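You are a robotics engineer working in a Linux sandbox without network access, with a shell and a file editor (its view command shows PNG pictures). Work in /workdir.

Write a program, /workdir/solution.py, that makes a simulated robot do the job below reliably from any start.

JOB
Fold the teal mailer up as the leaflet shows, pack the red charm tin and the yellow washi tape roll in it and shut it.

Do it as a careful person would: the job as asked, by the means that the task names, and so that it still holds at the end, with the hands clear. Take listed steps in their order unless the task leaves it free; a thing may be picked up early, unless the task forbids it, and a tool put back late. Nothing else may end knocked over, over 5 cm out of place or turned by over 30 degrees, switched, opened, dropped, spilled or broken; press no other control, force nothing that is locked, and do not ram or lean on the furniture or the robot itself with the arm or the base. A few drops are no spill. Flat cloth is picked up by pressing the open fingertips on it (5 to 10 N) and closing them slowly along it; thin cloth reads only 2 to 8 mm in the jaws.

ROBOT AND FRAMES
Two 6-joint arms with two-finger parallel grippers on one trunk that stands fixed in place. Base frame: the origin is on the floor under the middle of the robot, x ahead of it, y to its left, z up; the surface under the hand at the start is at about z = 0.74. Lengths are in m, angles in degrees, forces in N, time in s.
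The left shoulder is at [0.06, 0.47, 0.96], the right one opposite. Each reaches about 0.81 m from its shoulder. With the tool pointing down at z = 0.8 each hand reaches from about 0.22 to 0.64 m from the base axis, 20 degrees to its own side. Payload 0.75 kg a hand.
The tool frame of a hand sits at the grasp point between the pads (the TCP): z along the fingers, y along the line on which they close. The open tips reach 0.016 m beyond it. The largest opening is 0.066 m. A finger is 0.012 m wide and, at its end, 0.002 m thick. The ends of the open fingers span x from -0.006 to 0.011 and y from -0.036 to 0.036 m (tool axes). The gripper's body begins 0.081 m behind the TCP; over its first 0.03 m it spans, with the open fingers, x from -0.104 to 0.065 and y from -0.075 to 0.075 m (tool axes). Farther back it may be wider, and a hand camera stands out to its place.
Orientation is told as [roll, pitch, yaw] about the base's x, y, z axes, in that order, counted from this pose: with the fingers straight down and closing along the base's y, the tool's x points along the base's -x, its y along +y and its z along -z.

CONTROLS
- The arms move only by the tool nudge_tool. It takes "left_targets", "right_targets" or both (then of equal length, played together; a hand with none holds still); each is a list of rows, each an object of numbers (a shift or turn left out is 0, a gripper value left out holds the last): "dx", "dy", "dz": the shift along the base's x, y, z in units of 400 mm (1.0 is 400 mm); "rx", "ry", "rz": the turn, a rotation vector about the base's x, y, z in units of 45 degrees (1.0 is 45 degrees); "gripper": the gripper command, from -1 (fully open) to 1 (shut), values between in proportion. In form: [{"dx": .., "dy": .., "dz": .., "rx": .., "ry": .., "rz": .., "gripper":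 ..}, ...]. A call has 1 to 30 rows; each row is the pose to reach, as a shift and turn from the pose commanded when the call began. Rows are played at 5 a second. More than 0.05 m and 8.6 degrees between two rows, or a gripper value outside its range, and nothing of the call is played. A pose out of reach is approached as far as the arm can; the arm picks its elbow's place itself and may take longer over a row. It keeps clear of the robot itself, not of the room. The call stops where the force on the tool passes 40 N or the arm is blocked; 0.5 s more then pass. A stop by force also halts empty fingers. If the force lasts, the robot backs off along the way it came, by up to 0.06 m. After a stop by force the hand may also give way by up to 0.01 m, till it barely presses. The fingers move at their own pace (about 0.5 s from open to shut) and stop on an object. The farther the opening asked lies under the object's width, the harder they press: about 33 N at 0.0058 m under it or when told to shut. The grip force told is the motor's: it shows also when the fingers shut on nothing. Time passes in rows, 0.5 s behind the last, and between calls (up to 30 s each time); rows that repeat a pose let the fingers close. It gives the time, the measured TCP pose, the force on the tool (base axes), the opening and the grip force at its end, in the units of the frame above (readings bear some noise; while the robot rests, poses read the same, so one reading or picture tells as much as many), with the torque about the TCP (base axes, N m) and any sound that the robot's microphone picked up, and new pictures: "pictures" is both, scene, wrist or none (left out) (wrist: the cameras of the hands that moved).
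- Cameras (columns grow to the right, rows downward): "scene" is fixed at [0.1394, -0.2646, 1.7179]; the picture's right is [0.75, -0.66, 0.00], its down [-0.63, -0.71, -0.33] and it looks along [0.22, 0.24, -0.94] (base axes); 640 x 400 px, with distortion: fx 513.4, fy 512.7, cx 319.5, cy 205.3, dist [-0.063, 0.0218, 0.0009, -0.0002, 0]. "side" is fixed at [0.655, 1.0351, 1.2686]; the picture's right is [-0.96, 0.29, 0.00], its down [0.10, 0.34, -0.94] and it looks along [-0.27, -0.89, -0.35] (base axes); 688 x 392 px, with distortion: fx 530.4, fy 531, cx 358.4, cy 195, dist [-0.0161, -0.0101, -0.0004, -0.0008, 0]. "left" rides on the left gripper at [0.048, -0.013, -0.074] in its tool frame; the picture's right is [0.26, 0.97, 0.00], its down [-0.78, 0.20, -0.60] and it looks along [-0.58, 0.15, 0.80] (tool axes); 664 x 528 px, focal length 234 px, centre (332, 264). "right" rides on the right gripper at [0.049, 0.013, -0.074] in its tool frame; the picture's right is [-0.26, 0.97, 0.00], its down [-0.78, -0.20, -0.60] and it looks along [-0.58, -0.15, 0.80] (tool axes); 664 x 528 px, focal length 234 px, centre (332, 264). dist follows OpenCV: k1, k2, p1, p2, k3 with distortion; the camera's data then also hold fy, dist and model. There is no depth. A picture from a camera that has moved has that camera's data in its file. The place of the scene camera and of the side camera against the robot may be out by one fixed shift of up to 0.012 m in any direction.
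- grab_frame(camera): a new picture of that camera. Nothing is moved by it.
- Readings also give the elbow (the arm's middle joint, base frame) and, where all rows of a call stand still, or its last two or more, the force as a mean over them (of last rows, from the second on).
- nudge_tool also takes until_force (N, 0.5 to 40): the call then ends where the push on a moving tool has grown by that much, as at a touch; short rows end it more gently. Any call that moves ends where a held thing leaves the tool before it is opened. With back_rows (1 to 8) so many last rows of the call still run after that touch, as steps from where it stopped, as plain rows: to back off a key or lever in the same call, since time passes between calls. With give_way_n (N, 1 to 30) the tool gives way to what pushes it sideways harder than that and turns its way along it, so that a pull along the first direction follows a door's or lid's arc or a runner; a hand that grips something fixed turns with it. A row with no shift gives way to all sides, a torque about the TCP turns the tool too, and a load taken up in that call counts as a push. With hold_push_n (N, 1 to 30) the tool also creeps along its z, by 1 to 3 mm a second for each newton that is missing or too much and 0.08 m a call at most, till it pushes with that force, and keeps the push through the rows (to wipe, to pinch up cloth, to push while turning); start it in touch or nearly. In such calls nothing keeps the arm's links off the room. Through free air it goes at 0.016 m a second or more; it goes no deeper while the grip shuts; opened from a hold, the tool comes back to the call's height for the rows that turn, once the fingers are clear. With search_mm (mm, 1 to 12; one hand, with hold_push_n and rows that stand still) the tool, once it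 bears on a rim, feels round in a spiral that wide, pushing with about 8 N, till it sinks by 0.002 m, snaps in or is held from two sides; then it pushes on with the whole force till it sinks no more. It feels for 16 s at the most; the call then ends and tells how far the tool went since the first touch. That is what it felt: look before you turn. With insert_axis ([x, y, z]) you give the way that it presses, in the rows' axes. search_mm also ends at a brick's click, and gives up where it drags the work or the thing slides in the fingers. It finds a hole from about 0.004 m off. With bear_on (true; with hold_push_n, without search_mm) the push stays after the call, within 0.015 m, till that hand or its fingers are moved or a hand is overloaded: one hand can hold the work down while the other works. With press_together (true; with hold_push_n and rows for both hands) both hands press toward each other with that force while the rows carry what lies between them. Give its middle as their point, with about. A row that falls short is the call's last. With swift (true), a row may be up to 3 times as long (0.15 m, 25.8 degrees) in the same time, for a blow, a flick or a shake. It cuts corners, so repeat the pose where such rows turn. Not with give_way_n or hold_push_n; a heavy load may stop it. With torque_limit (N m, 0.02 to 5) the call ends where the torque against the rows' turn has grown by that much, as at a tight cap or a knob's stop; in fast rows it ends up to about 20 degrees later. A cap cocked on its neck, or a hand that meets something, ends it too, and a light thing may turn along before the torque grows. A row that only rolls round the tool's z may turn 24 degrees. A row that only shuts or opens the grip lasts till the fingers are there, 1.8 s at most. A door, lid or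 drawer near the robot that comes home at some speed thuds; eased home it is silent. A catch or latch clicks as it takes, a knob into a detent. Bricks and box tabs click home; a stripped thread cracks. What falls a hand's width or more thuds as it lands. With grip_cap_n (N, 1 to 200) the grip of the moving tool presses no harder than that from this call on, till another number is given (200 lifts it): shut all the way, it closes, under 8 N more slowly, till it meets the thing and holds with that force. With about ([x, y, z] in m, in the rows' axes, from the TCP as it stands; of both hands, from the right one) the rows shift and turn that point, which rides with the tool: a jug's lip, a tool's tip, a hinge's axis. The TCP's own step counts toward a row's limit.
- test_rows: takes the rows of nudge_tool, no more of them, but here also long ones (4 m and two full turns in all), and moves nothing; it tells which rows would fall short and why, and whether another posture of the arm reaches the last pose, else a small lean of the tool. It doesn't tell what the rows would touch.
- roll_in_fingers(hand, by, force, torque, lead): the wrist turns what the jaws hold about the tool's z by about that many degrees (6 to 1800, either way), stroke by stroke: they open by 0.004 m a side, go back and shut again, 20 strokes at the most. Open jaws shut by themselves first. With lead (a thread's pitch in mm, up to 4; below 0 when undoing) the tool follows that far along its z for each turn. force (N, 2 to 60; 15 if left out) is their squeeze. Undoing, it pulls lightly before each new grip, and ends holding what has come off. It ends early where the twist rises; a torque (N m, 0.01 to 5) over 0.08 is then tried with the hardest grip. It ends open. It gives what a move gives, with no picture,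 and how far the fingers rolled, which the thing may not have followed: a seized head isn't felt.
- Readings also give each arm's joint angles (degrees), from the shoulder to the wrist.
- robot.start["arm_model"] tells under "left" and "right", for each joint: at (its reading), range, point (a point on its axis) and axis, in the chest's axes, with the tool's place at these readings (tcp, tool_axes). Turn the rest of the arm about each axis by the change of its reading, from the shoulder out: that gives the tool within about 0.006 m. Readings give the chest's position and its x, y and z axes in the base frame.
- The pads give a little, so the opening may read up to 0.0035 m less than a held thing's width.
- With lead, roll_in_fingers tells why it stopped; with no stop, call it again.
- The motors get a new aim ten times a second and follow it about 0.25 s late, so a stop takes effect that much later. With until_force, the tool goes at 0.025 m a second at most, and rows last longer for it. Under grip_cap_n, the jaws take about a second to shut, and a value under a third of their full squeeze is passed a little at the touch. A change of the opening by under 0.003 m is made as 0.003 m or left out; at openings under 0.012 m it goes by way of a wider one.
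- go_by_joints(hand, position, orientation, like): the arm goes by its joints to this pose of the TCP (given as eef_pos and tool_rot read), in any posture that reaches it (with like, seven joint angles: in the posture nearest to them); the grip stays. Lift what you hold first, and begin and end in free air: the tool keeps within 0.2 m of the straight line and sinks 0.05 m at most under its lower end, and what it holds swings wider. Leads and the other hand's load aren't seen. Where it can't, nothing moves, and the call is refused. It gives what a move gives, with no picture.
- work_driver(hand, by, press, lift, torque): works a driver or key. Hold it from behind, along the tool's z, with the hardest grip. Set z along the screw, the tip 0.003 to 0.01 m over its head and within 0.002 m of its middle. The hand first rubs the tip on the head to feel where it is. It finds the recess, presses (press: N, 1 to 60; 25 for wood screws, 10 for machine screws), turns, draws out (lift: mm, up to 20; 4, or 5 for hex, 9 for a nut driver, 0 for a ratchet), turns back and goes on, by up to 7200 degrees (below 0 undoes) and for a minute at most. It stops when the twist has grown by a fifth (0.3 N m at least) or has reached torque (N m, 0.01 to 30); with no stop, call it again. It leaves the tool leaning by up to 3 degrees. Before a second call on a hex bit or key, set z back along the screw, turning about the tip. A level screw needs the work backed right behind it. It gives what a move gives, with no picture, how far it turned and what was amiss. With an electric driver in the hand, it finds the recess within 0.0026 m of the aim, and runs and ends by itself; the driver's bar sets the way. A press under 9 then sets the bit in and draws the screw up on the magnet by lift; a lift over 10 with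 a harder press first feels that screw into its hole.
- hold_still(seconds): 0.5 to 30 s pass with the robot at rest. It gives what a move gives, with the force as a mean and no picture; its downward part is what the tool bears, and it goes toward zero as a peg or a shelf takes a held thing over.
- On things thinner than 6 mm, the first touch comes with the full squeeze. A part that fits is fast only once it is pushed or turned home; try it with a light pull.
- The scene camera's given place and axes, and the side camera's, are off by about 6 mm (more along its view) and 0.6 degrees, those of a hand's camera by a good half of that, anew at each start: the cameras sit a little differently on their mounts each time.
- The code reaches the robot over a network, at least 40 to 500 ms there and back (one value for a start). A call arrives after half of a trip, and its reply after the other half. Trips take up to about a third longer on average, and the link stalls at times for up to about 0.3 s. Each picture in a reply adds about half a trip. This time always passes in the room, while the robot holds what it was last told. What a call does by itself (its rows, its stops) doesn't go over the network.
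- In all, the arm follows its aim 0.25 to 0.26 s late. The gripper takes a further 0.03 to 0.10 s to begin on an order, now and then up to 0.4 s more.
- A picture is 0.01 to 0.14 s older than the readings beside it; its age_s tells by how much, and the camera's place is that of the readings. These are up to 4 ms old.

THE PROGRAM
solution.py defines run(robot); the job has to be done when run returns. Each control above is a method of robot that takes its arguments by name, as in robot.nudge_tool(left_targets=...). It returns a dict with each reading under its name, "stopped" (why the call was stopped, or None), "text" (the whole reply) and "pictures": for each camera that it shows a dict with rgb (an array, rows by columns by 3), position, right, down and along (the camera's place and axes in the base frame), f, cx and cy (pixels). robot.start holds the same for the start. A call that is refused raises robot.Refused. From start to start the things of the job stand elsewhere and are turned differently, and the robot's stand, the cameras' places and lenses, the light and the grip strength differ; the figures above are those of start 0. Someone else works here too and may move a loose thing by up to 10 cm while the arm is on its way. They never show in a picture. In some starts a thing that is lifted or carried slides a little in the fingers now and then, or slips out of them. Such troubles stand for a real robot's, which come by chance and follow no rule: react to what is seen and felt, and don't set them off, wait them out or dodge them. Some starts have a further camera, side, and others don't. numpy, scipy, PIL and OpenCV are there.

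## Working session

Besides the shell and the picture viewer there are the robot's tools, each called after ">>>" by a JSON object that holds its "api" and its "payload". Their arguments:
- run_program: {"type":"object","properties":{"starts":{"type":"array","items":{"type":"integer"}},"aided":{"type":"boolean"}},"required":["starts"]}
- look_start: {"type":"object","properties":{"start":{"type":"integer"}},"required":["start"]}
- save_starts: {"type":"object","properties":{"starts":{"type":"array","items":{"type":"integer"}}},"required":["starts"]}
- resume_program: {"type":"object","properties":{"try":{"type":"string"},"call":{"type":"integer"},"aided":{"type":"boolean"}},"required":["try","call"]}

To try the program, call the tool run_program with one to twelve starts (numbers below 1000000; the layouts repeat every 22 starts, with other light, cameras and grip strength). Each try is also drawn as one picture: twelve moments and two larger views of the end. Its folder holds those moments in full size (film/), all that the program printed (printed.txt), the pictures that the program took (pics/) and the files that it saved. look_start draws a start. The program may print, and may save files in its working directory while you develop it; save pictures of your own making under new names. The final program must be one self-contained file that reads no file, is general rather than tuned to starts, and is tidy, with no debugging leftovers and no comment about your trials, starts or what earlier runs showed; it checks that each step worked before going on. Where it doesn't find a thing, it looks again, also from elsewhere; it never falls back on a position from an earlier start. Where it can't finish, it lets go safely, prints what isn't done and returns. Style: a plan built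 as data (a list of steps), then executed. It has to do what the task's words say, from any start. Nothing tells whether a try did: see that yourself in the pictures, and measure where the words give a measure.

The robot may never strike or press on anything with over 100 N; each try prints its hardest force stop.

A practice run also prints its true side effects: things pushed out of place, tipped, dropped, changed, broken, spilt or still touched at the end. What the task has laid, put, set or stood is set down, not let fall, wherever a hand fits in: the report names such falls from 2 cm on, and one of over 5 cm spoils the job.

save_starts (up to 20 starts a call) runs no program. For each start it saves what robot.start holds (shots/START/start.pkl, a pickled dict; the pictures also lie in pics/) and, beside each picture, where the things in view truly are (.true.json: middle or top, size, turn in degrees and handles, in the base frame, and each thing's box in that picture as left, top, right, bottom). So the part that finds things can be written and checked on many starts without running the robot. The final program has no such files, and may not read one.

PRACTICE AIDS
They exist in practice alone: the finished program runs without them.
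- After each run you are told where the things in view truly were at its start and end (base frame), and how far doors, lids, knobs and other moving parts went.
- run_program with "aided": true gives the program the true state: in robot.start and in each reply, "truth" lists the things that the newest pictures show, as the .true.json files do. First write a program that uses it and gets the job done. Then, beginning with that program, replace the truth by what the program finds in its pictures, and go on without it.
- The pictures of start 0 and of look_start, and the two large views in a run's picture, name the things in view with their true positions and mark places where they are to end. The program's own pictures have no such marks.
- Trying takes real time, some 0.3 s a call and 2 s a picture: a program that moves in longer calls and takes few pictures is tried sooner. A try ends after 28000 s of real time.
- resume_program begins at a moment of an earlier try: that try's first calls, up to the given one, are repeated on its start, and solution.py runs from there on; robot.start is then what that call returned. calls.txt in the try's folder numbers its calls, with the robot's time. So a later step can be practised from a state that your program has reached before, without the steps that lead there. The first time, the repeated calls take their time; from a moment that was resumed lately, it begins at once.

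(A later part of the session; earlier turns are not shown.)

>>> {"api": "run_program", "payload": {"starts": [19,0,7,13,3,10,16,5], "aided": true}}

```text
start 19: the program ran to its end; ended at 881 s after 499 calls; force stops 0; side effects: none; picture: runs/064_start19/film.png
truly, at the start (base frame, m): teal mailer middle [0.351, 0.036, 0.741], turned -95.0 degrees; red charm tin middle [0.399, -0.3, 0.749], turned -104.0 degrees; teal mailer inside top [0.355, 0.035, 0.743], turned -95.0 degrees; yellow washi tape roll middle [0.412, 0.369, 0.748], turned -105.0 degrees; teal mailer left wall top middle [0.363, 0.186, 0.741], turned to 0.0 degrees (shut 90.0, open 0.0); teal mailer left inner wall middle [0.366, 0.218, 0.741], turned to 0.0 degrees (shut 90.0, open 0.0); teal mailer left outer wall middle [0.361, 0.153, 0.741], turned to -0.0 degrees (shut 90.0, open 0.0); teal mailer left back ear middle [0.444, 0.138, 0.741], turned to 0.0 degrees (shut 90.0, open 0.0); teal mailer left front ear middle [0.275, 0.152, 0.741], turned to -0.0 degrees (shut 90.0, open 0.0); teal mailer left lid wing middle [0.53, 0.12, 0.741], turned to 0.0 degrees (shut 90.0, open 0.0); teal mailer back wall middle [0.437, 0.029, 0.741], turned to -0.0 degrees (shut 90.0, open 0.0); teal mailer front wall middle [0.265, 0.043, 0.741], turned to 0.0 degrees (shut 90.0, open 0.0); teal mailer right wall top middle [0.338, -0.115, 0.741], turned to 0.0 degrees (shut 90.0, open 0.0); teal mailer right inner wall middle [0.336, -0.147, 0.741], turned to 0.0 degrees (shut 90.0, open 0.0); teal mailer right outer wall middle [0.341, -0.082, 0.741], turned to -0.0 degrees (shut 90.0, open 0.0); teal mailer right front ear middle [0.257, -0.067, 0.741], turned to -0.0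 degrees (shut 90.0, open 0.0)
truly, at the end (base frame, m): teal mailer middle [0.346, -0.004, 0.741], turned -89.0 degrees; red charm tin middle [0.346, -0.026, 0.752], turned 1.0 degrees; teal mailer inside top [0.35, -0.004, 0.743], turned -89.0 degrees; yellow washi tape roll middle [0.346, 0.04, 0.751], turned 166.0 degrees; teal mailer right wall top middle [0.348, -0.089, 0.8], turned to 93.3 degrees (shut 90.0, open 0.0); teal mailer left wall top middle [0.344, 0.081, 0.8], turned to 90.7 degrees (shut 90.0, open 0.0); teal mailer right outer wall middle [0.348, -0.092, 0.771], turned to 89.5 degrees (shut 90.0, open 0.0); teal mailer right front ear middle [0.316, -0.09, 0.77], turned to 89.5 degrees (shut 90.0, open 0.0); teal mailer left outer wall middle [0.344, 0.085, 0.771], turned to 89.5 degrees (shut 90.0, open 0.0); teal mailer right inner wall middle [0.348, -0.085, 0.771], turned to 86.0 degrees (shut 90.0, open 0.0); teal mailer right lid wing middle [0.348, -0.08, 0.777], turned to 92.0 degrees (shut 90.0, open 0.0); teal mailer right back ear middle [0.379, -0.088, 0.769], turned to 89.5 degrees (shut 90.0, open 0.0); teal mailer left inner wall middle [0.344, 0.078, 0.771], turned to 88.6 degrees (shut 90.0, open 0.0); teal mailer left front ear middle [0.312, 0.08, 0.77], turned to 89.5 degrees (shut 90.0, open 0.0); teal mailer left back ear middle [0.375, 0.082, 0.769], turned to 89.5 degrees (shut 90.0, open 0.0); teal mailer left lid wing middle [0.345, 0.072, 0.777], turned to 92.3 degrees (shut 90.0, open 0.0)
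truly, parts that move: teal mailer left wall top turns from 90 (shut) to 0 (open) degrees: 0 at the start, -0.5 to 97.8 on the way, 90.7 at the end; teal mailer left inner wall turns from 90 (shut) to 0 (open) degrees: 0 at the start, 0 to 112.1 on the way, 88.6 at the end; teal mailer left outer wall turns from 90 (shut) to 0 (open) degrees: -0 at the start, -0.1 to 90.8 on the way, 89.5 at the end; teal mailer left back ear turns from 90 (shut) to 0 (open) degrees: 0 at the start, -20 to 146.8 on the way, 89.5 at the end; teal mailer left front ear turns from 90 (shut) to 0 (open) degrees: -0 at the start, -28.3 to 159.8 on the way, 89.5 at the end; teal mailer left lid wing turns from 90 (shut) to 0 (open) degrees: 0 at the start, 0 to 157.9 on the way, 92.3 at the end; teal mailer back wall turns from 90 (shut) to 0 (open) degrees: -0 at the start, -0 to 145 on the way, 90.9 at the end; teal mailer front wall turns from 90 (shut) to 0 (open) degrees: 0 at the start, 0 to 146.3 on the way, 89.4 at the end
finished

start 0: the program ran to its end; ended at 1107 s after 568 calls; force stops 0; side effects: none; picture: runs/064_start0/film.png
truly, at the start (base frame, m): teal mailer middle [0.265, -0.062, 0.741], turned -81.0 degrees; red charm tin middle [0.362, -0.361, 0.749], turned -57.0 degrees; teal mailer inside top [0.269, -0.061, 0.743], turned -81.0 degrees; yellow washi tape roll middle [0.327, 0.247, 0.748], turned -96.0 degrees; teal mailer left back ear middle [0.332, 0.059, 0.741], turned to 0.0 degrees (shut 90.0, open 0.0); teal mailer left lid wing middle [0.42, 0.061, 0.741], turned to 0.0 degrees (shut 90.0, open 0.0); teal mailer left wall top middle [0.243, 0.087, 0.741], turned to 0.0 degrees (shut 90.0, open 0.0); teal mailer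 left inner wall middle [0.238, 0.119, 0.741], turned to 0.0 degrees (shut 90.0, open 0.0); teal mailer left outer wall middle [0.247, 0.055, 0.741], turned to -0.0 degrees (shut 90.0, open 0.0); teal mailer right back ear middle [0.365, -0.158, 0.741], turned to 0.0 degrees (shut 90.0, open 0.0); teal mailer right wall top middle [0.287, -0.211, 0.741], turned to 0.0 degrees (shut 90.0, open 0.0); teal mailer right inner wall middle [0.292, -0.243, 0.741], turned to 0.0 degrees (shut 90.0, open 0.0); teal mailer right outer wall middle [0.282, -0.179, 0.741], turned to -0.0 degrees (shut 90.0, open 0.0); teal mailer back wall middle [0.35, -0.049, 0.741], turned to -0.0 degrees (shut 90.0, open 0.0); teal mailer right lid wing middle [0.449, -0.134, 0.741], turned to 0.0 degrees (shut 90.0, open 0.0); teal mailer lid middle [0.433, -0.037, 0.741], turned to -0.0 degrees (shut 90.0, open 0.0)
truly, at the end (base frame, m): teal mailer middle [0.263, 0.085, 0.742], turned -103.0 degrees; red charm tin middle [0.364, -0.021, 0.749], turned -4.0 degrees; teal mailer inside top [0.267, 0.084, 0.743], turned -103.0 degrees; yellow washi tape roll middle [0.357, 0.328, 0.748], turned -96.0 degrees; teal mailer left lid wing middle [0.313, 0.175, 0.849], turned to -1.3 degrees (shut 90.0, open 0.0); teal mailer left wall top middle [0.282, 0.168, 0.8], turned to 91.3 degrees (shut 90.0, open 0.0); teal mailer left outer wall middle [0.283, 0.171, 0.771], turned to 89.5 degrees (shut 90.0, open 0.0); teal mailer left back ear middle [0.313, 0.161, 0.77], turned to 89.5 degrees (shut 90.0, open 0.0); teal mailer left inner wall middle [0.281, 0.164, 0.771], turned to 88.0 degrees (shut 90.0, open 0.0); teal mailer left front ear middle [0.251, 0.175, 0.77], turned to 89.5 degrees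 (shut 90.0, open 0.0); teal mailer lid middle [0.291, 0.078, 0.848], turned to 29.7 degrees (shut 90.0, open 0.0); teal mailer tuck flap middle [0.252, 0.087, 0.918], turned to 0.0 degrees (shut 90.0, open 0.0); teal mailer back wall middle [0.318, 0.072, 0.771], turned to 90.4 degrees (shut 90.0, open 0.0); rumpled yellow t-shirt middle [0.49, 0.524, 0.768], its own corners (two of the hem, then the upper outer ends) [[0.427, 0.542, 0.742], [0.456, 0.455, 0.742], [0.486, 0.428, 0.741], [0.446, 0.606, 0.741]], the middle of its top edge [0.589, 0.503, 0.742], 20% lying open; teal mailer front wall middle [0.208, 0.097, 0.771], turned to 89.4 degrees (shut 90.0, open 0.0); teal mailer right lid wing middle [0.269, -0.018, 0.849], turned to -0.5 degrees (shut 90.0, open 0.0)
truly, parts that move: teal mailer left back ear turns from 90 (shut) to 0 (open) degrees: 0 at the start, -22.7 to 146.6 on the way, 89.5 at the end; teal mailer left lid wing turns from 90 (shut) to 0 (open) degrees: 0 at the start, -7.5 to 11.8 on the way, -1.3 at the end; teal mailer left wall top turns from 90 (shut) to 0 (open) degrees: 0 at the start, -0.5 to 97.8 on the way, 91.3 at the end; teal mailer left inner wall turns from 90 (shut) to 0 (open) degrees: 0 at the start, 0 to 112.1 on the way, 88 at the end; teal mailer left outer wall turns from 90 (shut) to 0 (open) degrees: -0 at the start, -0.1 to 90.6 on the way, 89.5 at the end; teal mailer right back ear turns from 90 (shut) to 0 (open) degrees: 0 at the start, -24.3 to 144.9 on the way, 89.5 at the end; teal mailer right wall top turns from 90 (shut) to 0 (open) degrees: 0 at the start, -0.5 to 98.3 on the way, 95.1 at the end; teal mailer right inner wall turns from 90 (shut) to 0 (open) degrees: 0 at the start, 0 to 109.4 on the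 way, 84.7 at the end
pack the red charm tin: right hand out of reach, approached as far as the arm can: row 14 (row 14: joint 6 at its end (1 is at the shoulder); short by 0.013 m and 7.0 degrees)
pack the red charm tin: the mailer cannot be made out
pack the red charm tin: the mailer cannot be made out
pack the red charm tin: the mailer cannot be made out
Not done: pack the red charm tin

start 7: the program ran to its end; ended at 1156 s after 550 calls; force stops 0; side effects: none; picture: runs/064_start7/film.png
truly, at the start (base frame, m): teal mailer middle [0.342, 0.126, 0.741], turned -76.0 degrees; red charm tin middle [0.443, -0.246, 0.749], turned -110.0 degrees; teal mailer inside top [0.346, 0.127, 0.743], turned -76.0 degrees; yellow washi tape roll middle [0.406, 0.43, 0.748], turned -112.0 degrees; teal mailer left back ear middle [0.398, 0.252, 0.741], turned to 0.0 degrees (shut 90.0, open 0.0); teal mailer left inner wall middle [0.298, 0.303, 0.741], turned to 0.0 degrees (shut 90.0, open 0.0); teal mailer left wall top middle [0.306, 0.272, 0.741], turned to 0.0 degrees (shut 90.0, open 0.0); teal mailer left outer wall middle [0.314, 0.24, 0.741], turned to -0.0 degrees (shut 90.0, open 0.0); teal mailer left lid wing middle [0.485, 0.262, 0.741], turned to 0.0 degrees (shut 90.0, open 0.0); teal mailer left front ear middle [0.234, 0.212, 0.741], turned to -0.0 degrees (shut 90.0, open 0.0); teal mailer back wall middle [0.426, 0.146, 0.741], turned to -0.0 degrees (shut 90.0, open 0.0); teal mailer right front ear middle [0.286, -0.001, 0.741], turned to -0.0 degrees (shut 90.0, open 0.0); teal mailer lid middle [0.508, 0.166, 0.741], turned to -0.0 degrees (shut 90.0, open 0.0); teal mailer right wall top middle [0.378, -0.021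, 0.741], turned to 0.0 degrees (shut 90.0, open 0.0); teal mailer right outer wall middle [0.371, 0.011, 0.741], turned to -0.0 degrees (shut 90.0, open 0.0); teal mailer right inner wall middle [0.386, -0.052, 0.741], turned to 0.0 degrees (shut 90.0, open 0.0)
truly, at the end (base frame, m): teal mailer middle [0.343, -0.002, 0.741], turned -88.0 degrees; red charm tin middle [0.345, -0.022, 0.752], turned 2.0 degrees; teal mailer inside top [0.347, -0.002, 0.743], turned -88.0 degrees; yellow washi tape roll middle [0.341, 0.041, 0.751], turned 160.0 degrees; teal mailer right wall top middle [0.345, -0.087, 0.8], turned to 94.1 degrees (shut 90.0, open 0.0); teal mailer left wall top middle [0.34, 0.083, 0.801], turned to 90.4 degrees (shut 90.0, open 0.0); teal mailer right outer wall middle [0.345, -0.09, 0.771], turned to 89.6 degrees (shut 90.0, open 0.0); teal mailer left outer wall middle [0.34, 0.087, 0.771], turned to 89.5 degrees (shut 90.0, open 0.0); teal mailer right front ear middle [0.313, -0.088, 0.77], turned to 89.5 degrees (shut 90.0, open 0.0); teal mailer right inner wall middle [0.345, -0.083, 0.771], turned to 85.2 degrees (shut 90.0, open 0.0); teal mailer right lid wing middle [0.345, -0.078, 0.777], turned to 93.0 degrees (shut 90.0, open 0.0); teal mailer right back ear middle [0.376, -0.086, 0.769], turned to 89.5 degrees (shut 90.0, open 0.0); teal mailer left inner wall middle [0.34, 0.079, 0.771], turned to 88.9 degrees (shut 90.0, open 0.0); teal mailer left front ear middle [0.308, 0.082, 0.77], turned to 89.5 degrees (shut 90.0, open 0.0); teal mailer left lid wing middle [0.341, 0.074, 0.777], turned to 93.1 degrees (shut 90.0, open 0.0); teal mailer left back ear middle [0.371, 0.084, 0.769], turned to 89.5 degrees (shut 90.0, open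 0.0)
truly, parts that move: teal mailer left back ear turns from 90 (shut) to 0 (open) degrees: 0 at the start, -19.1 to 147.4 on the way, 89.5 at the end; teal mailer left inner wall turns from 90 (shut) to 0 (open) degrees: 0 at the start, 0 to 110.9 on the way, 88.9 at the end; teal mailer left wall top turns from 90 (shut) to 0 (open) degrees: 0 at the start, -0.6 to 98.5 on the way, 90.4 at the end; teal mailer left outer wall turns from 90 (shut) to 0 (open) degrees: -0 at the start, -0.1 to 90.6 on the way, 89.5 at the end; teal mailer left lid wing turns from 90 (shut) to 0 (open) degrees: 0 at the start, 0 to 158.6 on the way, 93.1 at the end; teal mailer left front ear turns from 90 (shut) to 0 (open) degrees: -0 at the start, -32.7 to 160.1 on the way, 89.5 at the end; teal mailer back wall turns from 90 (shut) to 0 (open) degrees: -0 at the start, -0 to 144.6 on the way, 91.3 at the end; teal mailer right front ear turns from 90 (shut) to 0 (open) degrees: -0 at the start, -32.7 to 165.7 on the way, 89.5 at the end
finished

start 13: the program ran to its end; ended at 910 s after 496 calls; force stops 0; side effects: none; picture: runs/064_start13/film.png
truly, at the start (base frame, m): teal mailer middle [0.254, -0.015, 0.741], turned -82.0 degrees; red charm tin middle [0.33, -0.334, 0.749], turned -64.0 degrees; teal mailer inside top [0.258, -0.015, 0.743], turned -82.0 degrees; yellow washi tape roll middle [0.33, 0.298, 0.748], turned -88.0 degrees; teal mailer left back ear middle [0.322, 0.106, 0.741], turned to 0.0 degrees (shut 90.0, open 0.0); teal mailer left lid wing middle [0.409, 0.107, 0.741], turned to 0.0 degrees (shut 90.0, open 0.0); teal mailer left wall top middle [0.232, 0.134, 0.741], turned to 0.0 degrees (shut 90.0, open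 0.0); teal mailer left outer wall middle [0.237, 0.102, 0.741], turned to -0.0 degrees (shut 90.0, open 0.0); teal mailer left inner wall middle [0.228, 0.166, 0.741], turned to 0.0 degrees (shut 90.0, open 0.0); teal mailer right wall top middle [0.276, -0.164, 0.741], turned to 0.0 degrees (shut 90.0, open 0.0); teal mailer right outer wall middle [0.271, -0.132, 0.741], turned to -0.0 degrees (shut 90.0, open 0.0); teal mailer right inner wall middle [0.28, -0.196, 0.741], turned to 0.0 degrees (shut 90.0, open 0.0); teal mailer right back ear middle [0.354, -0.112, 0.741], turned to 0.0 degrees (shut 90.0, open 0.0); teal mailer back wall middle [0.339, -0.003, 0.741], turned to -0.0 degrees (shut 90.0, open 0.0); teal mailer right front ear middle [0.186, -0.136, 0.741], turned to -0.0 degrees (shut 90.0, open 0.0); teal mailer lid middle [0.423, 0.009, 0.741], turned to -0.0 degrees (shut 90.0, open 0.0)
truly, at the end (base frame, m): teal mailer middle [0.351, -0.001, 0.741], turned -88.0 degrees; red charm tin middle [0.354, -0.025, 0.752], turned 3.0 degrees; teal mailer inside top [0.355, -0.001, 0.743], turned -88.0 degrees; yellow washi tape roll middle [0.349, 0.041, 0.751], turned -179.0 degrees; teal mailer right wall top middle [0.353, -0.087, 0.8], turned to 92.9 degrees (shut 90.0, open 0.0); teal mailer left wall top middle [0.348, 0.084, 0.8], turned to 90.9 degrees (shut 90.0, open 0.0); teal mailer right outer wall middle [0.353, -0.09, 0.771], turned to 89.5 degrees (shut 90.0, open 0.0); teal mailer left outer wall middle [0.348, 0.087, 0.771], turned to 89.5 degrees (shut 90.0, open 0.0); teal mailer right front ear middle [0.321, -0.087, 0.77], turned to 89.5 degrees (shut 90.0, open 0.0); teal mailer right inner wall middle [0.353, -0.083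, 0.771], turned to 86.4 degrees (shut 90.0, open 0.0); teal mailer right lid wing middle [0.353, -0.077, 0.777], turned to 93.8 degrees (shut 90.0, open 0.0); teal mailer right back ear middle [0.384, -0.086, 0.769], turned to 89.5 degrees (shut 90.0, open 0.0); teal mailer left inner wall middle [0.348, 0.08, 0.771], turned to 88.4 degrees (shut 90.0, open 0.0); teal mailer left back ear middle [0.379, 0.084, 0.769], turned to 89.5 degrees (shut 90.0, open 0.0); teal mailer left front ear middle [0.316, 0.083, 0.77], turned to 89.5 degrees (shut 90.0, open 0.0); teal mailer left lid wing middle [0.349, 0.074, 0.777], turned to 94.5 degrees (shut 90.0, open 0.0)
truly, parts that move: teal mailer left back ear turns from 90 (shut) to 0 (open) degrees: 0 at the start, -19.2 to 145.6 on the way, 89.5 at the end; teal mailer left lid wing turns from 90 (shut) to 0 (open) degrees: 0 at the start, 0 to 161.4 on the way, 94.5 at the end; teal mailer left wall top turns from 90 (shut) to 0 (open) degrees: 0 at the start, -0.5 to 94.1 on the way, 90.9 at the end; teal mailer left outer wall turns from 90 (shut) to 0 (open) degrees: -0 at the start, -0.1 to 90.7 on the way, 89.5 at the end; teal mailer left inner wall turns from 90 (shut) to 0 (open) degrees: 0 at the start, -0.1 to 109.9 on the way, 88.4 at the end; teal mailer right wall top turns from 90 (shut) to 0 (open) degrees: 0 at the start, -0.5 to 99.4 on the way, 92.9 at the end; teal mailer right outer wall turns from 90 (shut) to 0 (open) degrees: -0 at the start, -0.1 to 90.5 on the way, 89.5 at the end; teal mailer right inner wall turns from 90 (shut) to 0 (open) degrees: 0 at the start, -0.2 to 108 on the way, 86.4 at the end
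finished

start 3: the program ran to its end; ended at 645 s after 348 calls; force stops 0; side effects: none; picture: runs/064_start3/film.png
truly, at the start (base frame, m): teal mailer middle [0.296, 0.088, 0.741], turned -108.0 degrees; red charm tin middle [0.403, -0.215, 0.749], turned -123.0 degrees; teal mailer inside top [0.3, 0.087, 0.743], turned -108.0 degrees; yellow washi tape roll middle [0.453, 0.402, 0.748], turned -103.0 degrees; teal mailer left inner wall middle [0.351, 0.263, 0.741], turned to 0.0 degrees (shut 90.0, open 0.0); teal mailer left wall top middle [0.342, 0.232, 0.741], turned to 0.0 degrees (shut 90.0, open 0.0); teal mailer left outer wall middle [0.332, 0.201, 0.741], turned to -0.0 degrees (shut 90.0, open 0.0); teal mailer left back ear middle [0.41, 0.168, 0.741], turned to 0.0 degrees (shut 90.0, open 0.0); teal mailer right wall top middle [0.251, -0.055, 0.741], turned to 0.0 degrees (shut 90.0, open 0.0); teal mailer right outer wall middle [0.261, -0.024, 0.741], turned to -0.0 degrees (shut 90.0, open 0.0); teal mailer right inner wall middle [0.241, -0.086, 0.741], turned to 0.0 degrees (shut 90.0, open 0.0); teal mailer right back ear middle [0.344, -0.042, 0.741], turned to 0.0 degrees (shut 90.0, open 0.0); teal mailer left front ear middle [0.249, 0.219, 0.741], turned to -0.0 degrees (shut 90.0, open 0.0); teal mailer left lid wing middle [0.489, 0.131, 0.741], turned to 0.0 degrees (shut 90.0, open 0.0); teal mailer right front ear middle [0.183, 0.009, 0.741], turned to -0.0 degrees (shut 90.0, open 0.0); teal mailer right lid wing middle [0.43, -0.057, 0.741], turned to 0.0 degrees (shut 90.0, open 0.0)
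truly, at the end (base frame, m): teal mailer middle [0.408, 0.034, 0.742], turned -90.0 degrees; red charm tin middle [0.37, -0.355, 0.749], turned -123.0 degrees; teal mailer inside top [0.412, 0.034, 0.743], turned -90.0 degrees; yellow washi tape roll middle [0.453, 0.402, 0.748], turned -103.0 degrees; teal mailer right inner wall middle [0.409, -0.15, 0.741], turned to 0.1 degrees (shut 90.0, open 0.0); teal mailer right wall top middle [0.409, -0.117, 0.742], turned to -0.1 degrees (shut 90.0, open 0.0); teal mailer left lid wing middle [0.494, 0.133, 0.852], turned to 0.1 degrees (shut 90.0, open 0.0); teal mailer right lid wing middle [0.495, -0.065, 0.852], turned to 0.0 degrees (shut 90.0, open 0.0); teal mailer right outer wall middle [0.409, -0.084, 0.742], turned to 0.0 degrees (shut 90.0, open 0.0); teal mailer right back ear middle [0.472, -0.076, 0.769], turned to 0.8 degrees (shut 90.0, open 0.0); teal mailer left inner wall middle [0.408, 0.217, 0.742], turned to 0.4 degrees (shut 90.0, open 0.0); teal mailer right front ear middle [0.324, -0.076, 0.742], turned to 0.6 degrees (shut 90.0, open 0.0); teal mailer left wall top middle [0.408, 0.184, 0.742], turned to -0.4 degrees (shut 90.0, open 0.0); teal mailer left back ear middle [0.476, 0.143, 0.768], turned to -9.0 degrees (shut 90.0, open 0.0); teal mailer left outer wall middle [0.408, 0.152, 0.742], turned to 0.1 degrees (shut 90.0, open 0.0); teal mailer left front ear middle [0.323, 0.143, 0.742], turned to 0.2 degrees (shut 90.0, open 0.0)
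truly, parts that move: teal mailer left inner wall turns from 90 (shut) to 0 (open) degrees: 0 at the start, -0.1 to 0.7 on the way, 0.4 at the end; teal mailer left wall top turns from 90 (shut) to 0 (open) degrees: 0 at the start, -0.6 to 0 on the way, -0.4 at the end; teal mailer left outer wall turns from 90 (shut) to 0 (open) degrees: -0 at the start, -0.1 to 0.1 on the way, 0.1 at the end; teal mailer left back ear turns from 90 (shut) to 0 (open) degrees: 0 at the start, -22 to 0 on the way, -9 at the end; teal mailer right wall top turns from 90 (shut) to 0 (open) degrees: 0 at the start, -0.5 to 1.5 on the way, -0.1 at the end; teal mailer right outer wall turns from 90 (shut) to 0 (open) degrees: -0 at the start, -0 to 2.3 on the way, 0 at the end; teal mailer right inner wall turns from 90 (shut) to 0 (open) degrees: 0 at the start, 0 to 1.1 on the way, 0.1 at the end; teal mailer right back ear turns from 90 (shut) to 0 (open) degrees: 0 at the start, -23.8 to 42.6 on the way, 0.8 at the end
raise the front wall: the front would not come off the table
raise the front wall: the front would not come off the table
raise the front wall: the front would not come off the table
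raise the front wall: the front would not come off the table
Not done: raise the front wall

start 10: the program ran to its end; ended at 954 s after 504 calls; force stops 0; side effects: none; picture: runs/064_start10/film.png
truly, at the start (base frame, m): teal mailer middle [0.367, 0.106, 0.741], turned -78.0 degrees; red charm tin middle [0.417, -0.236, 0.749], turned -77.0 degrees; teal mailer inside top [0.37, 0.107, 0.743], turned -78.0 degrees; yellow washi tape roll middle [0.453, 0.436, 0.748], turned -82.0 degrees; teal mailer right inner wall middle [0.405, -0.073, 0.741], turned to 0.0 degrees (shut 90.0, open 0.0); teal mailer right wall top middle [0.399, -0.041, 0.741], turned to 0.0 degrees (shut 90.0, open 0.0); teal mailer right front ear middle [0.307, -0.019, 0.741], turned to -0.0 degrees (shut 90.0, open 0.0); teal mailer right outer wall middle [0.392, -0.009, 0.741], turned to -0.0 degrees (shut 90.0, open 0.0); teal mailer left back ear middle [0.426, 0.231, 0.741], turned to 0.0 degrees (shut 90.0, open 0.0); teal mailer left lid wing middle [0.513, 0.239, 0.741], turned to 0.0 degrees (shut 90.0, open 0.0); teal mailer left wall top middle [0.335, 0.254, 0.741], turned to 0.0 degrees (shut 90.0, open 0.0); teal mailer left inner wall middle [0.328, 0.285, 0.741], turned to 0.0 degrees (shut 90.0, open 0.0); teal mailer left outer wall middle [0.341, 0.221, 0.741], turned to -0.0 degrees (shut 90.0, open 0.0); teal mailer right back ear middle [0.473, 0.017, 0.741], turned to 0.0 degrees (shut 90.0, open 0.0); teal mailer front wall middle [0.283, 0.088, 0.741], turned to 0.0 degrees (shut 90.0, open 0.0); teal mailer back wall middle [0.451, 0.124, 0.741], turned to -0.0 degrees (shut 90.0, open 0.0)
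truly, at the end (base frame, m): teal mailer middle [0.346, 0.002, 0.741], turned -91.0 degrees; red charm tin middle [0.346, -0.026, 0.752], turned -2.0 degrees; teal mailer inside top [0.35, 0.002, 0.743], turned -91.0 degrees; yellow washi tape roll middle [0.346, 0.047, 0.751], turned -173.0 degrees; teal mailer right wall top middle [0.344, -0.083, 0.8], turned to 92.2 degrees (shut 90.0, open 0.0); teal mailer left wall top middle [0.348, 0.087, 0.8], turned to 92.4 degrees (shut 90.0, open 0.0); teal mailer right outer wall middle [0.344, -0.087, 0.771], turned to 89.5 degrees (shut 90.0, open 0.0); teal mailer left outer wall middle [0.348, 0.09, 0.771], turned to 89.5 degrees (shut 90.0, open 0.0); teal mailer right inner wall middle [0.344, -0.079, 0.771], turned to 87.1 degrees (shut 90.0, open 0.0); teal mailer left front ear middle [0.316, 0.088, 0.77], turned to 89.5 degrees (shut 90.0, open 0.0); teal mailer right lid wing middle [0.345, -0.074, 0.777], turned to 92.8 degrees (shut 90.0, open 0.0); teal mailer right front ear middle [0.312, -0.082, 0.77], turned to 89.5 degrees (shut 90.0, open 0.0); teal mailer left inner wall middle [0.348, 0.083, 0.771], turned to 86.9 degrees (shut 90.0, open 0.0); teal mailer left lid wing middle [0.348, 0.078, 0.777], turned to 91.1 degrees (shut 90.0, open 0.0); teal mailer left back ear middle [0.379, 0.086, 0.769], turned to 89.5 degrees (shut 90.0, open 0.0); teal mailer lid middle [0.346, 0.002, 0.798], turned to 91.3 degrees (shut 90.0, open 0.0)
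truly, parts that move: teal mailer right inner wall turns from 90 (shut) to 0 (open) degrees: 0 at the start, 0 to 105.2 on the way, 87.1 at the end; teal mailer right wall top turns from 90 (shut) to 0 (open) degrees: 0 at the start, -0.3 to 99.4 on the way, 92.2 at the end; teal mailer right front ear turns from 90 (shut) to 0 (open) degrees: -0 at the start, -24.2 to 162.3 on the way, 89.5 at the end; teal mailer right outer wall turns from 90 (shut) to 0 (open) degrees: -0 at the start, -0.1 to 90.5 on the way, 89.5 at the end; teal mailer left back ear turns from 90 (shut) to 0 (open) degrees: 0 at the start, -20.7 to 144.8 on the way, 89.5 at the end; teal mailer left lid wing turns from 90 (shut) to 0 (open) degrees: 0 at the start, 0 to 156.6 on the way, 91.1 at the end; teal mailer left wall top turns from 90 (shut) to 0 (open) degrees: 0 at the start, -0.5 to 97.9 on the way, 92.4 at the end; teal mailer left inner wall turns from 90 (shut) to 0 (open) degrees: 0 at the start, -0.2 to 109.9 on the way, 86.9 at the end
finished

start 16: the program ran to its end; ended at 625 s after 363 calls; force stops 1, the hardest at 40 N; side effects: none; picture: runs/064_start16/film.png
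truly, at the start (base frame, m): teal mailer middle [0.349, 0.088, 0.741], turned -80.0 degrees; red charm tin middle [0.438, -0.181, 0.749], turned -80.0 degrees; teal mailer inside top [0.353, 0.089, 0.743], turned -80.0 degrees; yellow washi tape roll middle [0.427, 0.418, 0.748], turned -81.0 degrees; teal mailer right outer wall middle [0.37, -0.028, 0.741], turned to -0.0 degrees (shut 90.0, open 0.0); teal mailer right wall top middle [0.376, -0.061, 0.741], turned to 0.0 degrees (shut 90.0, open 0.0); teal mailer right inner wall middle [0.382, -0.092, 0.741], turned to 0.0 degrees (shut 90.0, open 0.0); teal mailer right front ear middle [0.285, -0.035, 0.741], turned to -0.0 degrees (shut 90.0, open 0.0); teal mailer right back ear middle [0.452, -0.005, 0.741], turned to 0.0 degrees (shut 90.0, open 0.0); teal mailer front wall middle [0.265, 0.073, 0.741], turned to 0.0 degrees (shut 90.0, open 0.0); teal mailer left lid wing middle [0.5, 0.215, 0.741], turned to 0.0 degrees (shut 90.0, open 0.0); teal mailer left back ear middle [0.413, 0.211, 0.741], turned to 0.0 degrees (shut 90.0, open 0.0); teal mailer left inner wall middle [0.317, 0.268, 0.741], turned to 0.0 degrees (shut 90.0, open 0.0); teal mailer back wall middle [0.434, 0.103, 0.741], turned to -0.0 degrees (shut 90.0, open 0.0); teal mailer left wall top middle [0.322, 0.236, 0.741], turned to 0.0 degrees (shut 90.0, open 0.0); teal mailer right lid wing middle [0.535, 0.021, 0.741], turned to 0.0 degrees (shut 90.0, open 0.0)
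truly, at the end (base frame, m): teal mailer middle [0.413, 0.019, 0.741], turned -89.0 degrees; red charm tin middle [0.369, -0.355, 0.749], turned -80.0 degrees; teal mailer inside top [0.417, 0.02, 0.743], turned -89.0 degrees; yellow washi tape roll middle [0.427, 0.418, 0.748], turned -81.0 degrees; teal mailer right inner wall middle [0.416, -0.164, 0.742], turned to 0.1 degrees (shut 90.0, open 0.0); teal mailer right wall top middle [0.416, -0.131, 0.742], turned to -0.1 degrees (shut 90.0, open 0.0); teal mailer right lid wing middle [0.502, -0.077, 0.852], turned to -5.3 degrees (shut 90.0, open 0.0); teal mailer right outer wall middle [0.415, -0.099, 0.742], turned to 0.0 degrees (shut 90.0, open 0.0); teal mailer right back ear middle [0.476, -0.089, 0.769], turned to 5.9 degrees (shut 90.0, open 0.0); teal mailer left lid wing middle [0.496, 0.12, 0.853], turned to 0.1 degrees (shut 90.0, open 0.0); teal mailer right front ear middle [0.33, -0.092, 0.742], turned to 0.7 degrees (shut 90.0, open 0.0); teal mailer left inner wall middle [0.409, 0.203, 0.742], turned to 0.3 degrees (shut 90.0, open 0.0); teal mailer left wall top middle [0.41, 0.17, 0.742], turned to -0.4 degrees (shut 90.0, open 0.0); teal mailer left back ear middle [0.478, 0.13, 0.768], turned to -8.7 degrees (shut 90.0, open 0.0); teal mailer left outer wall middle [0.41, 0.137, 0.742], turned to 0.1 degrees (shut 90.0, open 0.0); teal mailer left front ear middle [0.326, 0.128, 0.742], turned to 0.6 degrees (shut 90.0, open 0.0)
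truly, parts that move: teal mailer right outer wall turns from 90 (shut) to 0 (open) degrees: -0 at the start, -0.1 to 2.1 on the way, 0 at the end; teal mailer right wall top turns from 90 (shut) to 0 (open) degrees: 0 at the start, -0.4 to 2.3 on the way, -0.1 at the end; teal mailer right inner wall turns from 90 (shut) to 0 (open) degrees: 0 at the start, 0 to 1.9 on the way, 0.1 at the end; teal mailer right front ear turns from 90 (shut) to 0 (open) degrees: -0 at the start, -0 to 1.9 on the way, 0.7 at the end; teal mailer right back ear turns from 90 (shut) to 0 (open) degrees: 0 at the start, -24 to 53.2 on the way, 5.9 at the end; teal mailer front wall turns from 90 (shut) to 0 (open) degrees: 0 at the start, 0 to 12.6 on the way, 0.1 at the end; teal mailer left lid wing turns from 90 (shut) to 0 (open) degrees: 0 at the start, 0 to 0.1 on the way, 0.1 at the end; teal mailer left back ear turns from 90 (shut) to 0 (open) degrees: 0 at the start, -21.4 to 0 on the way, -8.7 at the end
raise the front wall: stopped in row 6 (left hand): the force on the tool passed its limit at 40 N (the readings are from after the stop); the commanded pose is now the measured one
raise the front wall: the front would not come off the table
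raise the front wall: the front would not come off the table
raise the front wall: the front would not come off the table
Not done: raise the front wall

start 5: the program ran to its end; ended at 1068 s after 581 calls; force stops 0; side effects: none; picture: runs/064_start5/film.png
truly, at the start (base frame, m): teal mailer middle [0.373, 0.094, 0.741], turned -82.0 degrees; red charm tin middle [0.394, -0.19, 0.749], turned -86.0 degrees; teal mailer inside top [0.377, 0.095, 0.743], turned -82.0 degrees; yellow washi tape roll middle [0.438, 0.4, 0.748], turned -90.0 degrees; teal mailer left wall top middle [0.352, 0.243, 0.741], turned to 0.0 degrees (shut 90.0, open 0.0); teal mailer left inner wall middle [0.347, 0.275, 0.741], turned to 0.0 degrees (shut 90.0, open 0.0); teal mailer left outer wall middle [0.356, 0.211, 0.741], turned to -0.0 degrees (shut 90.0, open 0.0); teal mailer left front ear middle [0.274, 0.191, 0.741], turned to -0.0 degrees (shut 90.0, open 0.0); teal mailer left back ear middle [0.441, 0.215, 0.741], turned to 0.0 degrees (shut 90.0, open 0.0); teal mailer right front ear middle [0.305, -0.027, 0.741], turned to -0.0 degrees (shut 90.0, open 0.0); teal mailer right outer wall middle [0.39, -0.023, 0.741], turned to -0.0 degrees (shut 90.0, open 0.0); teal mailer front wall middle [0.288, 0.082, 0.741], turned to 0.0 degrees (shut 90.0, open 0.0); teal mailer right wall top middle [0.394, -0.055, 0.741], turned to 0.0 degrees (shut 90.0, open 0.0); teal mailer right inner wall middle [0.399, -0.087, 0.741], turned to 0.0 degrees (shut 90.0, open 0.0); teal mailer back wall middle [0.458, 0.106, 0.741], turned to -0.0 degrees (shut 90.0, open 0.0); teal mailer left lid wing middle [0.529, 0.216, 0.741], turned to 0.0 degrees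 (shut 90.0, open 0.0)
truly, at the end (base frame, m): teal mailer middle [0.336, -0.007, 0.741], turned -89.0 degrees; red charm tin middle [0.343, -0.029, 0.752], turned 1.0 degrees; teal mailer inside top [0.34, -0.007, 0.743], turned -89.0 degrees; yellow washi tape roll middle [0.336, 0.038, 0.751], turned -172.0 degrees; teal mailer right wall top middle [0.337, -0.092, 0.8], turned to 92.6 degrees (shut 90.0, open 0.0); teal mailer left wall top middle [0.335, 0.078, 0.801], turned to 89.6 degrees (shut 90.0, open 0.0); teal mailer right outer wall middle [0.337, -0.096, 0.771], turned to 89.5 degrees (shut 90.0, open 0.0); teal mailer right inner wall middle [0.337, -0.089, 0.771], turned to 86.7 degrees (shut 90.0, open 0.0); teal mailer right front ear middle [0.305, -0.093, 0.77], turned to 89.5 degrees (shut 90.0, open 0.0); teal mailer left outer wall middle [0.335, 0.081, 0.771], turned to 89.5 degrees (shut 90.0, open 0.0); teal mailer right lid wing middle [0.337, -0.082, 0.777], turned to 95.5 degrees (shut 90.0, open 0.0); teal mailer right back ear middle [0.368, -0.092, 0.769], turned to 89.5 degrees (shut 90.0, open 0.0); teal mailer left inner wall middle [0.335, 0.074, 0.772], turned to 89.7 degrees (shut 90.0, open 0.0); teal mailer left back ear middle [0.366, 0.078, 0.769], turned to 89.5 degrees (shut 90.0, open 0.0); teal mailer left lid wing middle [0.335, 0.069, 0.777], turned to 92.0 degrees (shut 90.0, open 0.0); teal mailer left front ear middle [0.303, 0.077, 0.77], turned to 89.5 degrees (shut 90.0, open 0.0)
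truly, parts that move: teal mailer left wall top turns from 90 (shut) to 0 (open) degrees: 0 at the start, -0.6 to 94.1 on the way, 89.6 at the end; teal mailer left inner wall turns from 90 (shut) to 0 (open) degrees: 0 at the start, -0.1 to 110.4 on the way, 89.7 at the end; teal mailer left outer wall turns from 90 (shut) to 0 (open) degrees: -0 at the start, -0.1 to 92 on the way, 89.5 at the end; teal mailer left front ear turns from 90 (shut) to 0 (open) degrees: -0 at the start, -31 to 160.1 on the way, 89.5 at the end; teal mailer left back ear turns from 90 (shut) to 0 (open) degrees: 0 at the start, -20.8 to 147.2 on the way, 89.5 at the end; teal mailer right front ear turns from 90 (shut) to 0 (open) degrees: -0 at the start, -24.2 to 166.2 on the way, 89.5 at the end; teal mailer right outer wall turns from 90 (shut) to 0 (open) degrees: -0 at the start, -0.1 to 90.6 on the way, 89.5 at the end; teal mailer front wall turns from 90 (shut) to 0 (open) degrees: 0 at the start, 0 to 145.1 on the way, 89.3 at the end
finished
```

```bash
cd /workdir; cp -r src src_064; awk '/##### 5/,0' runs/064_start3/log.txt | cut -c1-140 | head -90
```

```text
##### 5 raise the back wall
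96 172s raise_back_wall/jump right | 0,2,0  |  
97 177s raise_back_wall/jump right | 0,2,0  |  
98 179s raise_back_wall/jump right | 0,2,0  |  
99 LOOK r 308,27,0 err [-0.1, -1.1, 0.2] ag [0.9] 0.2s 
100 182s carry_out/raise_back_wall r:e(-1,0,2) w36 7N | 0,1,0  |  
101 183s raise_back_wall/grip r:e(0,0,1) w2 8N | 0,2,0  | B=48 eRB=18 
102 185s carry_out/raise_back_wall r:e(1,1,0) w2 11N | -1,-1,1 tilt1 | B=70 eRB=11 
103 187s carry_out/raise_back_wall r:e(1,0,1) w2 9N | -1,0,2  | B=74 eRB=10 
104 192s carry_out/raise_back_wall r:e(3,1,2) w3 9N | -4,1,2 tilt1 | B=142 eLB=-10 eRB=-20 
105 202s carry_out/raise_back_wall  | -5,0,2 tilt2 | B=146 eLB=-22 eRF=2 eRB=-24 oR=2 
106 206s carry_out/raise_back_wall r:e(0,0,0) w2 6N | 2,5,-1 tilt5 | B=92 eLB=-9 eRB=7 
107 208s raise_back_wall/grip r:e(0,0,0) w30 6N | 2,5,-1  | B=86 eRB=1 oR=1 
108 209s carry_out/raise_back_wall r:e(1,0,0) w30 8N | 2,5,-1  |  
109 210s stand_off/jump left | 2,5,-1  |  
110 212s stand_off/jump right | 2,5,-1  |  
111 215s stand_off/jump right | 2,5,-1  |  
112 216s stand_off/jump right | 2,5,-1  |  
113 218s stand_off/grip r:e(-1,0,-1) w66 2N | 2,5,-1  |  
116 LOOK slr 309,30,-1 err [-0.6, -2.2, 0.1] ag [0.66, 0.82, 0.81] 3.0s B=85 eLB=-1(-9) eRB=2(1)
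=== 116 surveyed
##### 6 raise the front wall
117 225s drag/jump left | 1,2,0  |  
118 228s drag/jump right | 1,2,0  |  
119 230s drag/touch l:e(0,-2,1) w0 4N r:e(0,-1,0) w0 4N | 1,2,0  |  
120 231s drag/touch l:e(-1,0,3) w0 22N r:e(-2,1,1) w0 19N | 1,2,0  |  
121 235s bring/drag l:e(0,4,0) w0 26N r:e(-5,-4,0) w0 23N | 101,-23,0  |  
122 237s bring/drag l:e(0,1,0) w0 6N r:e(1,0,0) w0 5N | 101,-23,0  |  
123 240s stand_off/jump left | -2,7,-1  |  
124 242s stand_off/grip l:e(1,0,0) w66 7N | -2,7,-1  |  
125 244s stand_off/jump right | -2,7,-1  |  
126 246s stand_off/grip r:e(-1,0,0) w66 4N | -2,7,-1  |  
129 LOOK slr 410,5,-1 err [0.0, -1.8, 0.2] ag [0.76, 0.88, 0.85] 1.0s eLB=-2(-9)
=== 129 surveyed
130 250s hold_down/jump left | 0,2,0  |  
131 253s raise_front_wall/hold_down l:e(-2,0,1) w0 9N | 0,2,0  | B=79 
132 254s hold/touch l:e(-1,0,2) w0 10N | 0,2,0  |  
133 256s hold/touch l:e(1,-2,5) w0 22N | 2,0,0  |  
134 258s prise/jump right | 2,0,0  |  
135 LOOK r 412,4,-1 err [-0.3, -1.2, 0.4] ag [0.85] 0.6s F=-1(1) eLB=-2(-9)
136 260s raise_front_wall/prise l:e(0,-1,0) w0 23N r:e(0,-1,3) w66 4N | 0,1,0  |  
137 261s prise/touch l:e(0,-1,0) w0 21N r:e(0,0,2) w66 3N | 0,1,0  |  
138 262s prise/touch l:e(1,-1,0) w0 20N r:e(0,2,3) w66 24N | 0,1,0  |  
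139 264s raise_front_wall/prise l:e(-1,0,0) w0 20N r:e(0,2,1) w66 19N | -1,1,0  |  
140 266s raise_front_wall/prise l:e(-1,0,0) w0 20N r:e(-1,0,0) w66 14N | -1,1,0  | F=12 
141 268s raise_front_wall/prise l:e(-1,-1,0) w0 21N r:e(38,14,8) w66 6N | -1,0,1  | F=0 
142 270s raise_front_wall/prise l:e(-1,-1,0) w0 17N r:e(30,16,-1) w66 6N | -1,0,1  |  
143 272s raise_front_wall/prise l:e(-1,-1,0) w0 17N r:e(0,0,2) w66 13N | -1,0,1  |  
144 LOOK r 411,1,0 err [-0.4, -2.6, -0.3] ag [0.91] 0.5s F=1(0) eLB=-2(-9)
145 274s raise_front_wall/prise l:e(-1,-1,0) w0 16N r:e(1,1,3) w66 5N | 0,3,0  |  
146 276s prise/touch l:e(-1,-1,0) w0 17N r:e(0,2,0) w66 4N | 0,3,0  |  
147 277s prise/touch l:e(-1,-1,0) w0 15N r:e(0,4,1) w66 23N | 0,3,0  |  
148 279s raise_front_wall/prise l:e(-1,-1,0) w0 21N r:e(2,2,1) w66 17N | 0,3,0  |  
149 281s raise_front_wall/prise l:e(-2,-1,0) w0 19N r:e(-1,0,-1) w66 12N | 0,3,0  | F=11 
150 283s raise_front_wall/prise l:e(-2,-1,0) w0 21N r:e(36,14,9) w66 6N | 0,3,0  | F=0 
151 285s raise_front_wall/prise l:e(-2,-1,0) w0 18N r:e(29,14,1) w66 4N | 0,3,0  |  
152 288s raise_front_wall/prise l:e(-2,-1,0) w0 15N r:e(0,0,1) w66 13N | 0,3,0  |  
153 LOOK r 410,0,0 err [-0.8, -3.9, -0.0] ag [0.9] 0.6s F=2(0) eLB=-2(-9)
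154 290s raise_front_wall/prise l:e(-2,-1,0) w0 16N r:e(1,0,3) w66 3N | 1,4,0  |  
155 291s prise/touch l:e(-2,-1,0) w0 14N r:e(2,2,2) w66 4N | 1,4,0  |  
156 292s prise/touch l:e(-1,-1,0) w0 15N r:e(0,4,1) w66 21N | 1,4,0  |  
157 294s raise_front_wall/prise l:e(-2,-1,0) w0 21N r:e(2,3,1) w66 18N | 1,4,0  |  
158 296s raise_front_wall/prise l:e(-2,-1,0) w0 20N r:e(0,0,0) w66 14N | 1,4,0  | F=11 
159 298s raise_front_wall/prise l:e(-2,-1,0) w0 20N r:e(37,15,7) w66 6N | 1,4,0  | F=0 
160 300s raise_front_wall/prise l:e(-2,-1,0) w0 19N r:e(30,15,1) w66 4N | 1,4,0  |  
161 302s raise_front_wall/prise l:e(-2,-1,0) w0 14N r:e(0,-1,1) w66 13N | 1,4,0  |  
162 LOOK r 410,-1,0 err [-0.6, -4.7, 0.3] ag [0.9] 0.6s F=2(0) eLB=-2(-9)
163 305s raise_front_wall/prise l:e(-2,-1,0) w0 13N r:e(1,0,2) w66 6N | 1,5,0  |  
164 306s prise/touch l:e(-2,-1,0) w0 13N r:e(1,1,0) w66 10N | 1,5,0  |  
165 307s prise/touch l:e(-2,-2,0) w0 15N r:e(1,1,1) w66 17N | 2,4,0  |  
166 309s raise_front_wall/prise l:e(-3,-2,0) w0 21N r:e(1,1,0) w66 15N | 0,4,0  |  
167 311s raise_front_wall/prise l:e(-4,-2,0) w0 19N r:e(0,0,0) w66 11N | 0,4,0  | F=11 
168 313s raise_front_wall/prise l:e(-4,-2,0) w0 21N r:e(37,15,8) w66 7N | 0,4,0  | F=0 
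169 315s raise_front_wall/prise l:e(-4,-2,0) w0 21N r:e(29,17,-3) w66 6N | 0,4,0  |  
170 317s raise_front_wall/prise l:e(-3,-2,0) w0 17N r:e(0,0,0) w66 14N | 1,4,0  |  
PRINT raise the front wall: the front would not come off the table
171 320s carry_out/withdraw l:e(-3,-2,0) w0 16N r:e(1,-1,6) w66 11N | 1,4,0  |  
172 324s carry_out/withdraw l:e(-3,-2,0) w0 16N r:e(0,-2,6) w66 8N | 1,4,0  |  
173 328s carry_out/withdraw l:e(-3,11,-21) w12 11N | -1,20,1  |  
174 330s carry_out/withdraw l:e(-3,11,-21) w12 10N | -1,20,1  |  
175 333s stand_off/jump left | -1,20,1  |  
176 334s stand_off/grip l:e(1,0,0) w66 9N | -1,20,1  |  
177 336s stand_off/jump right | -1,20,1  |  
180 LOOK slr 409,16,0 err [-0.0, -2.7, -0.7] ag [0.8, 0.92, 0.86] 3.9s F=1 eLF=-2(0) eRF=-1(1)
=== 180 surveyed
181 343s hold_down/jump left | 0,3,1  |  
182 346s raise_front_wall/hold_down l:e(0,-1,2) w0 8N | 0,3,1  |  
183 347s hold/touch l:e(0,-2,1) w0 8N | 0,3,1  |  
184 349s hold/touch l:e(1,-3,5) w0 23N | 1,2,1  |  
185 350s prise/jump right | 1,1,0  |  
```

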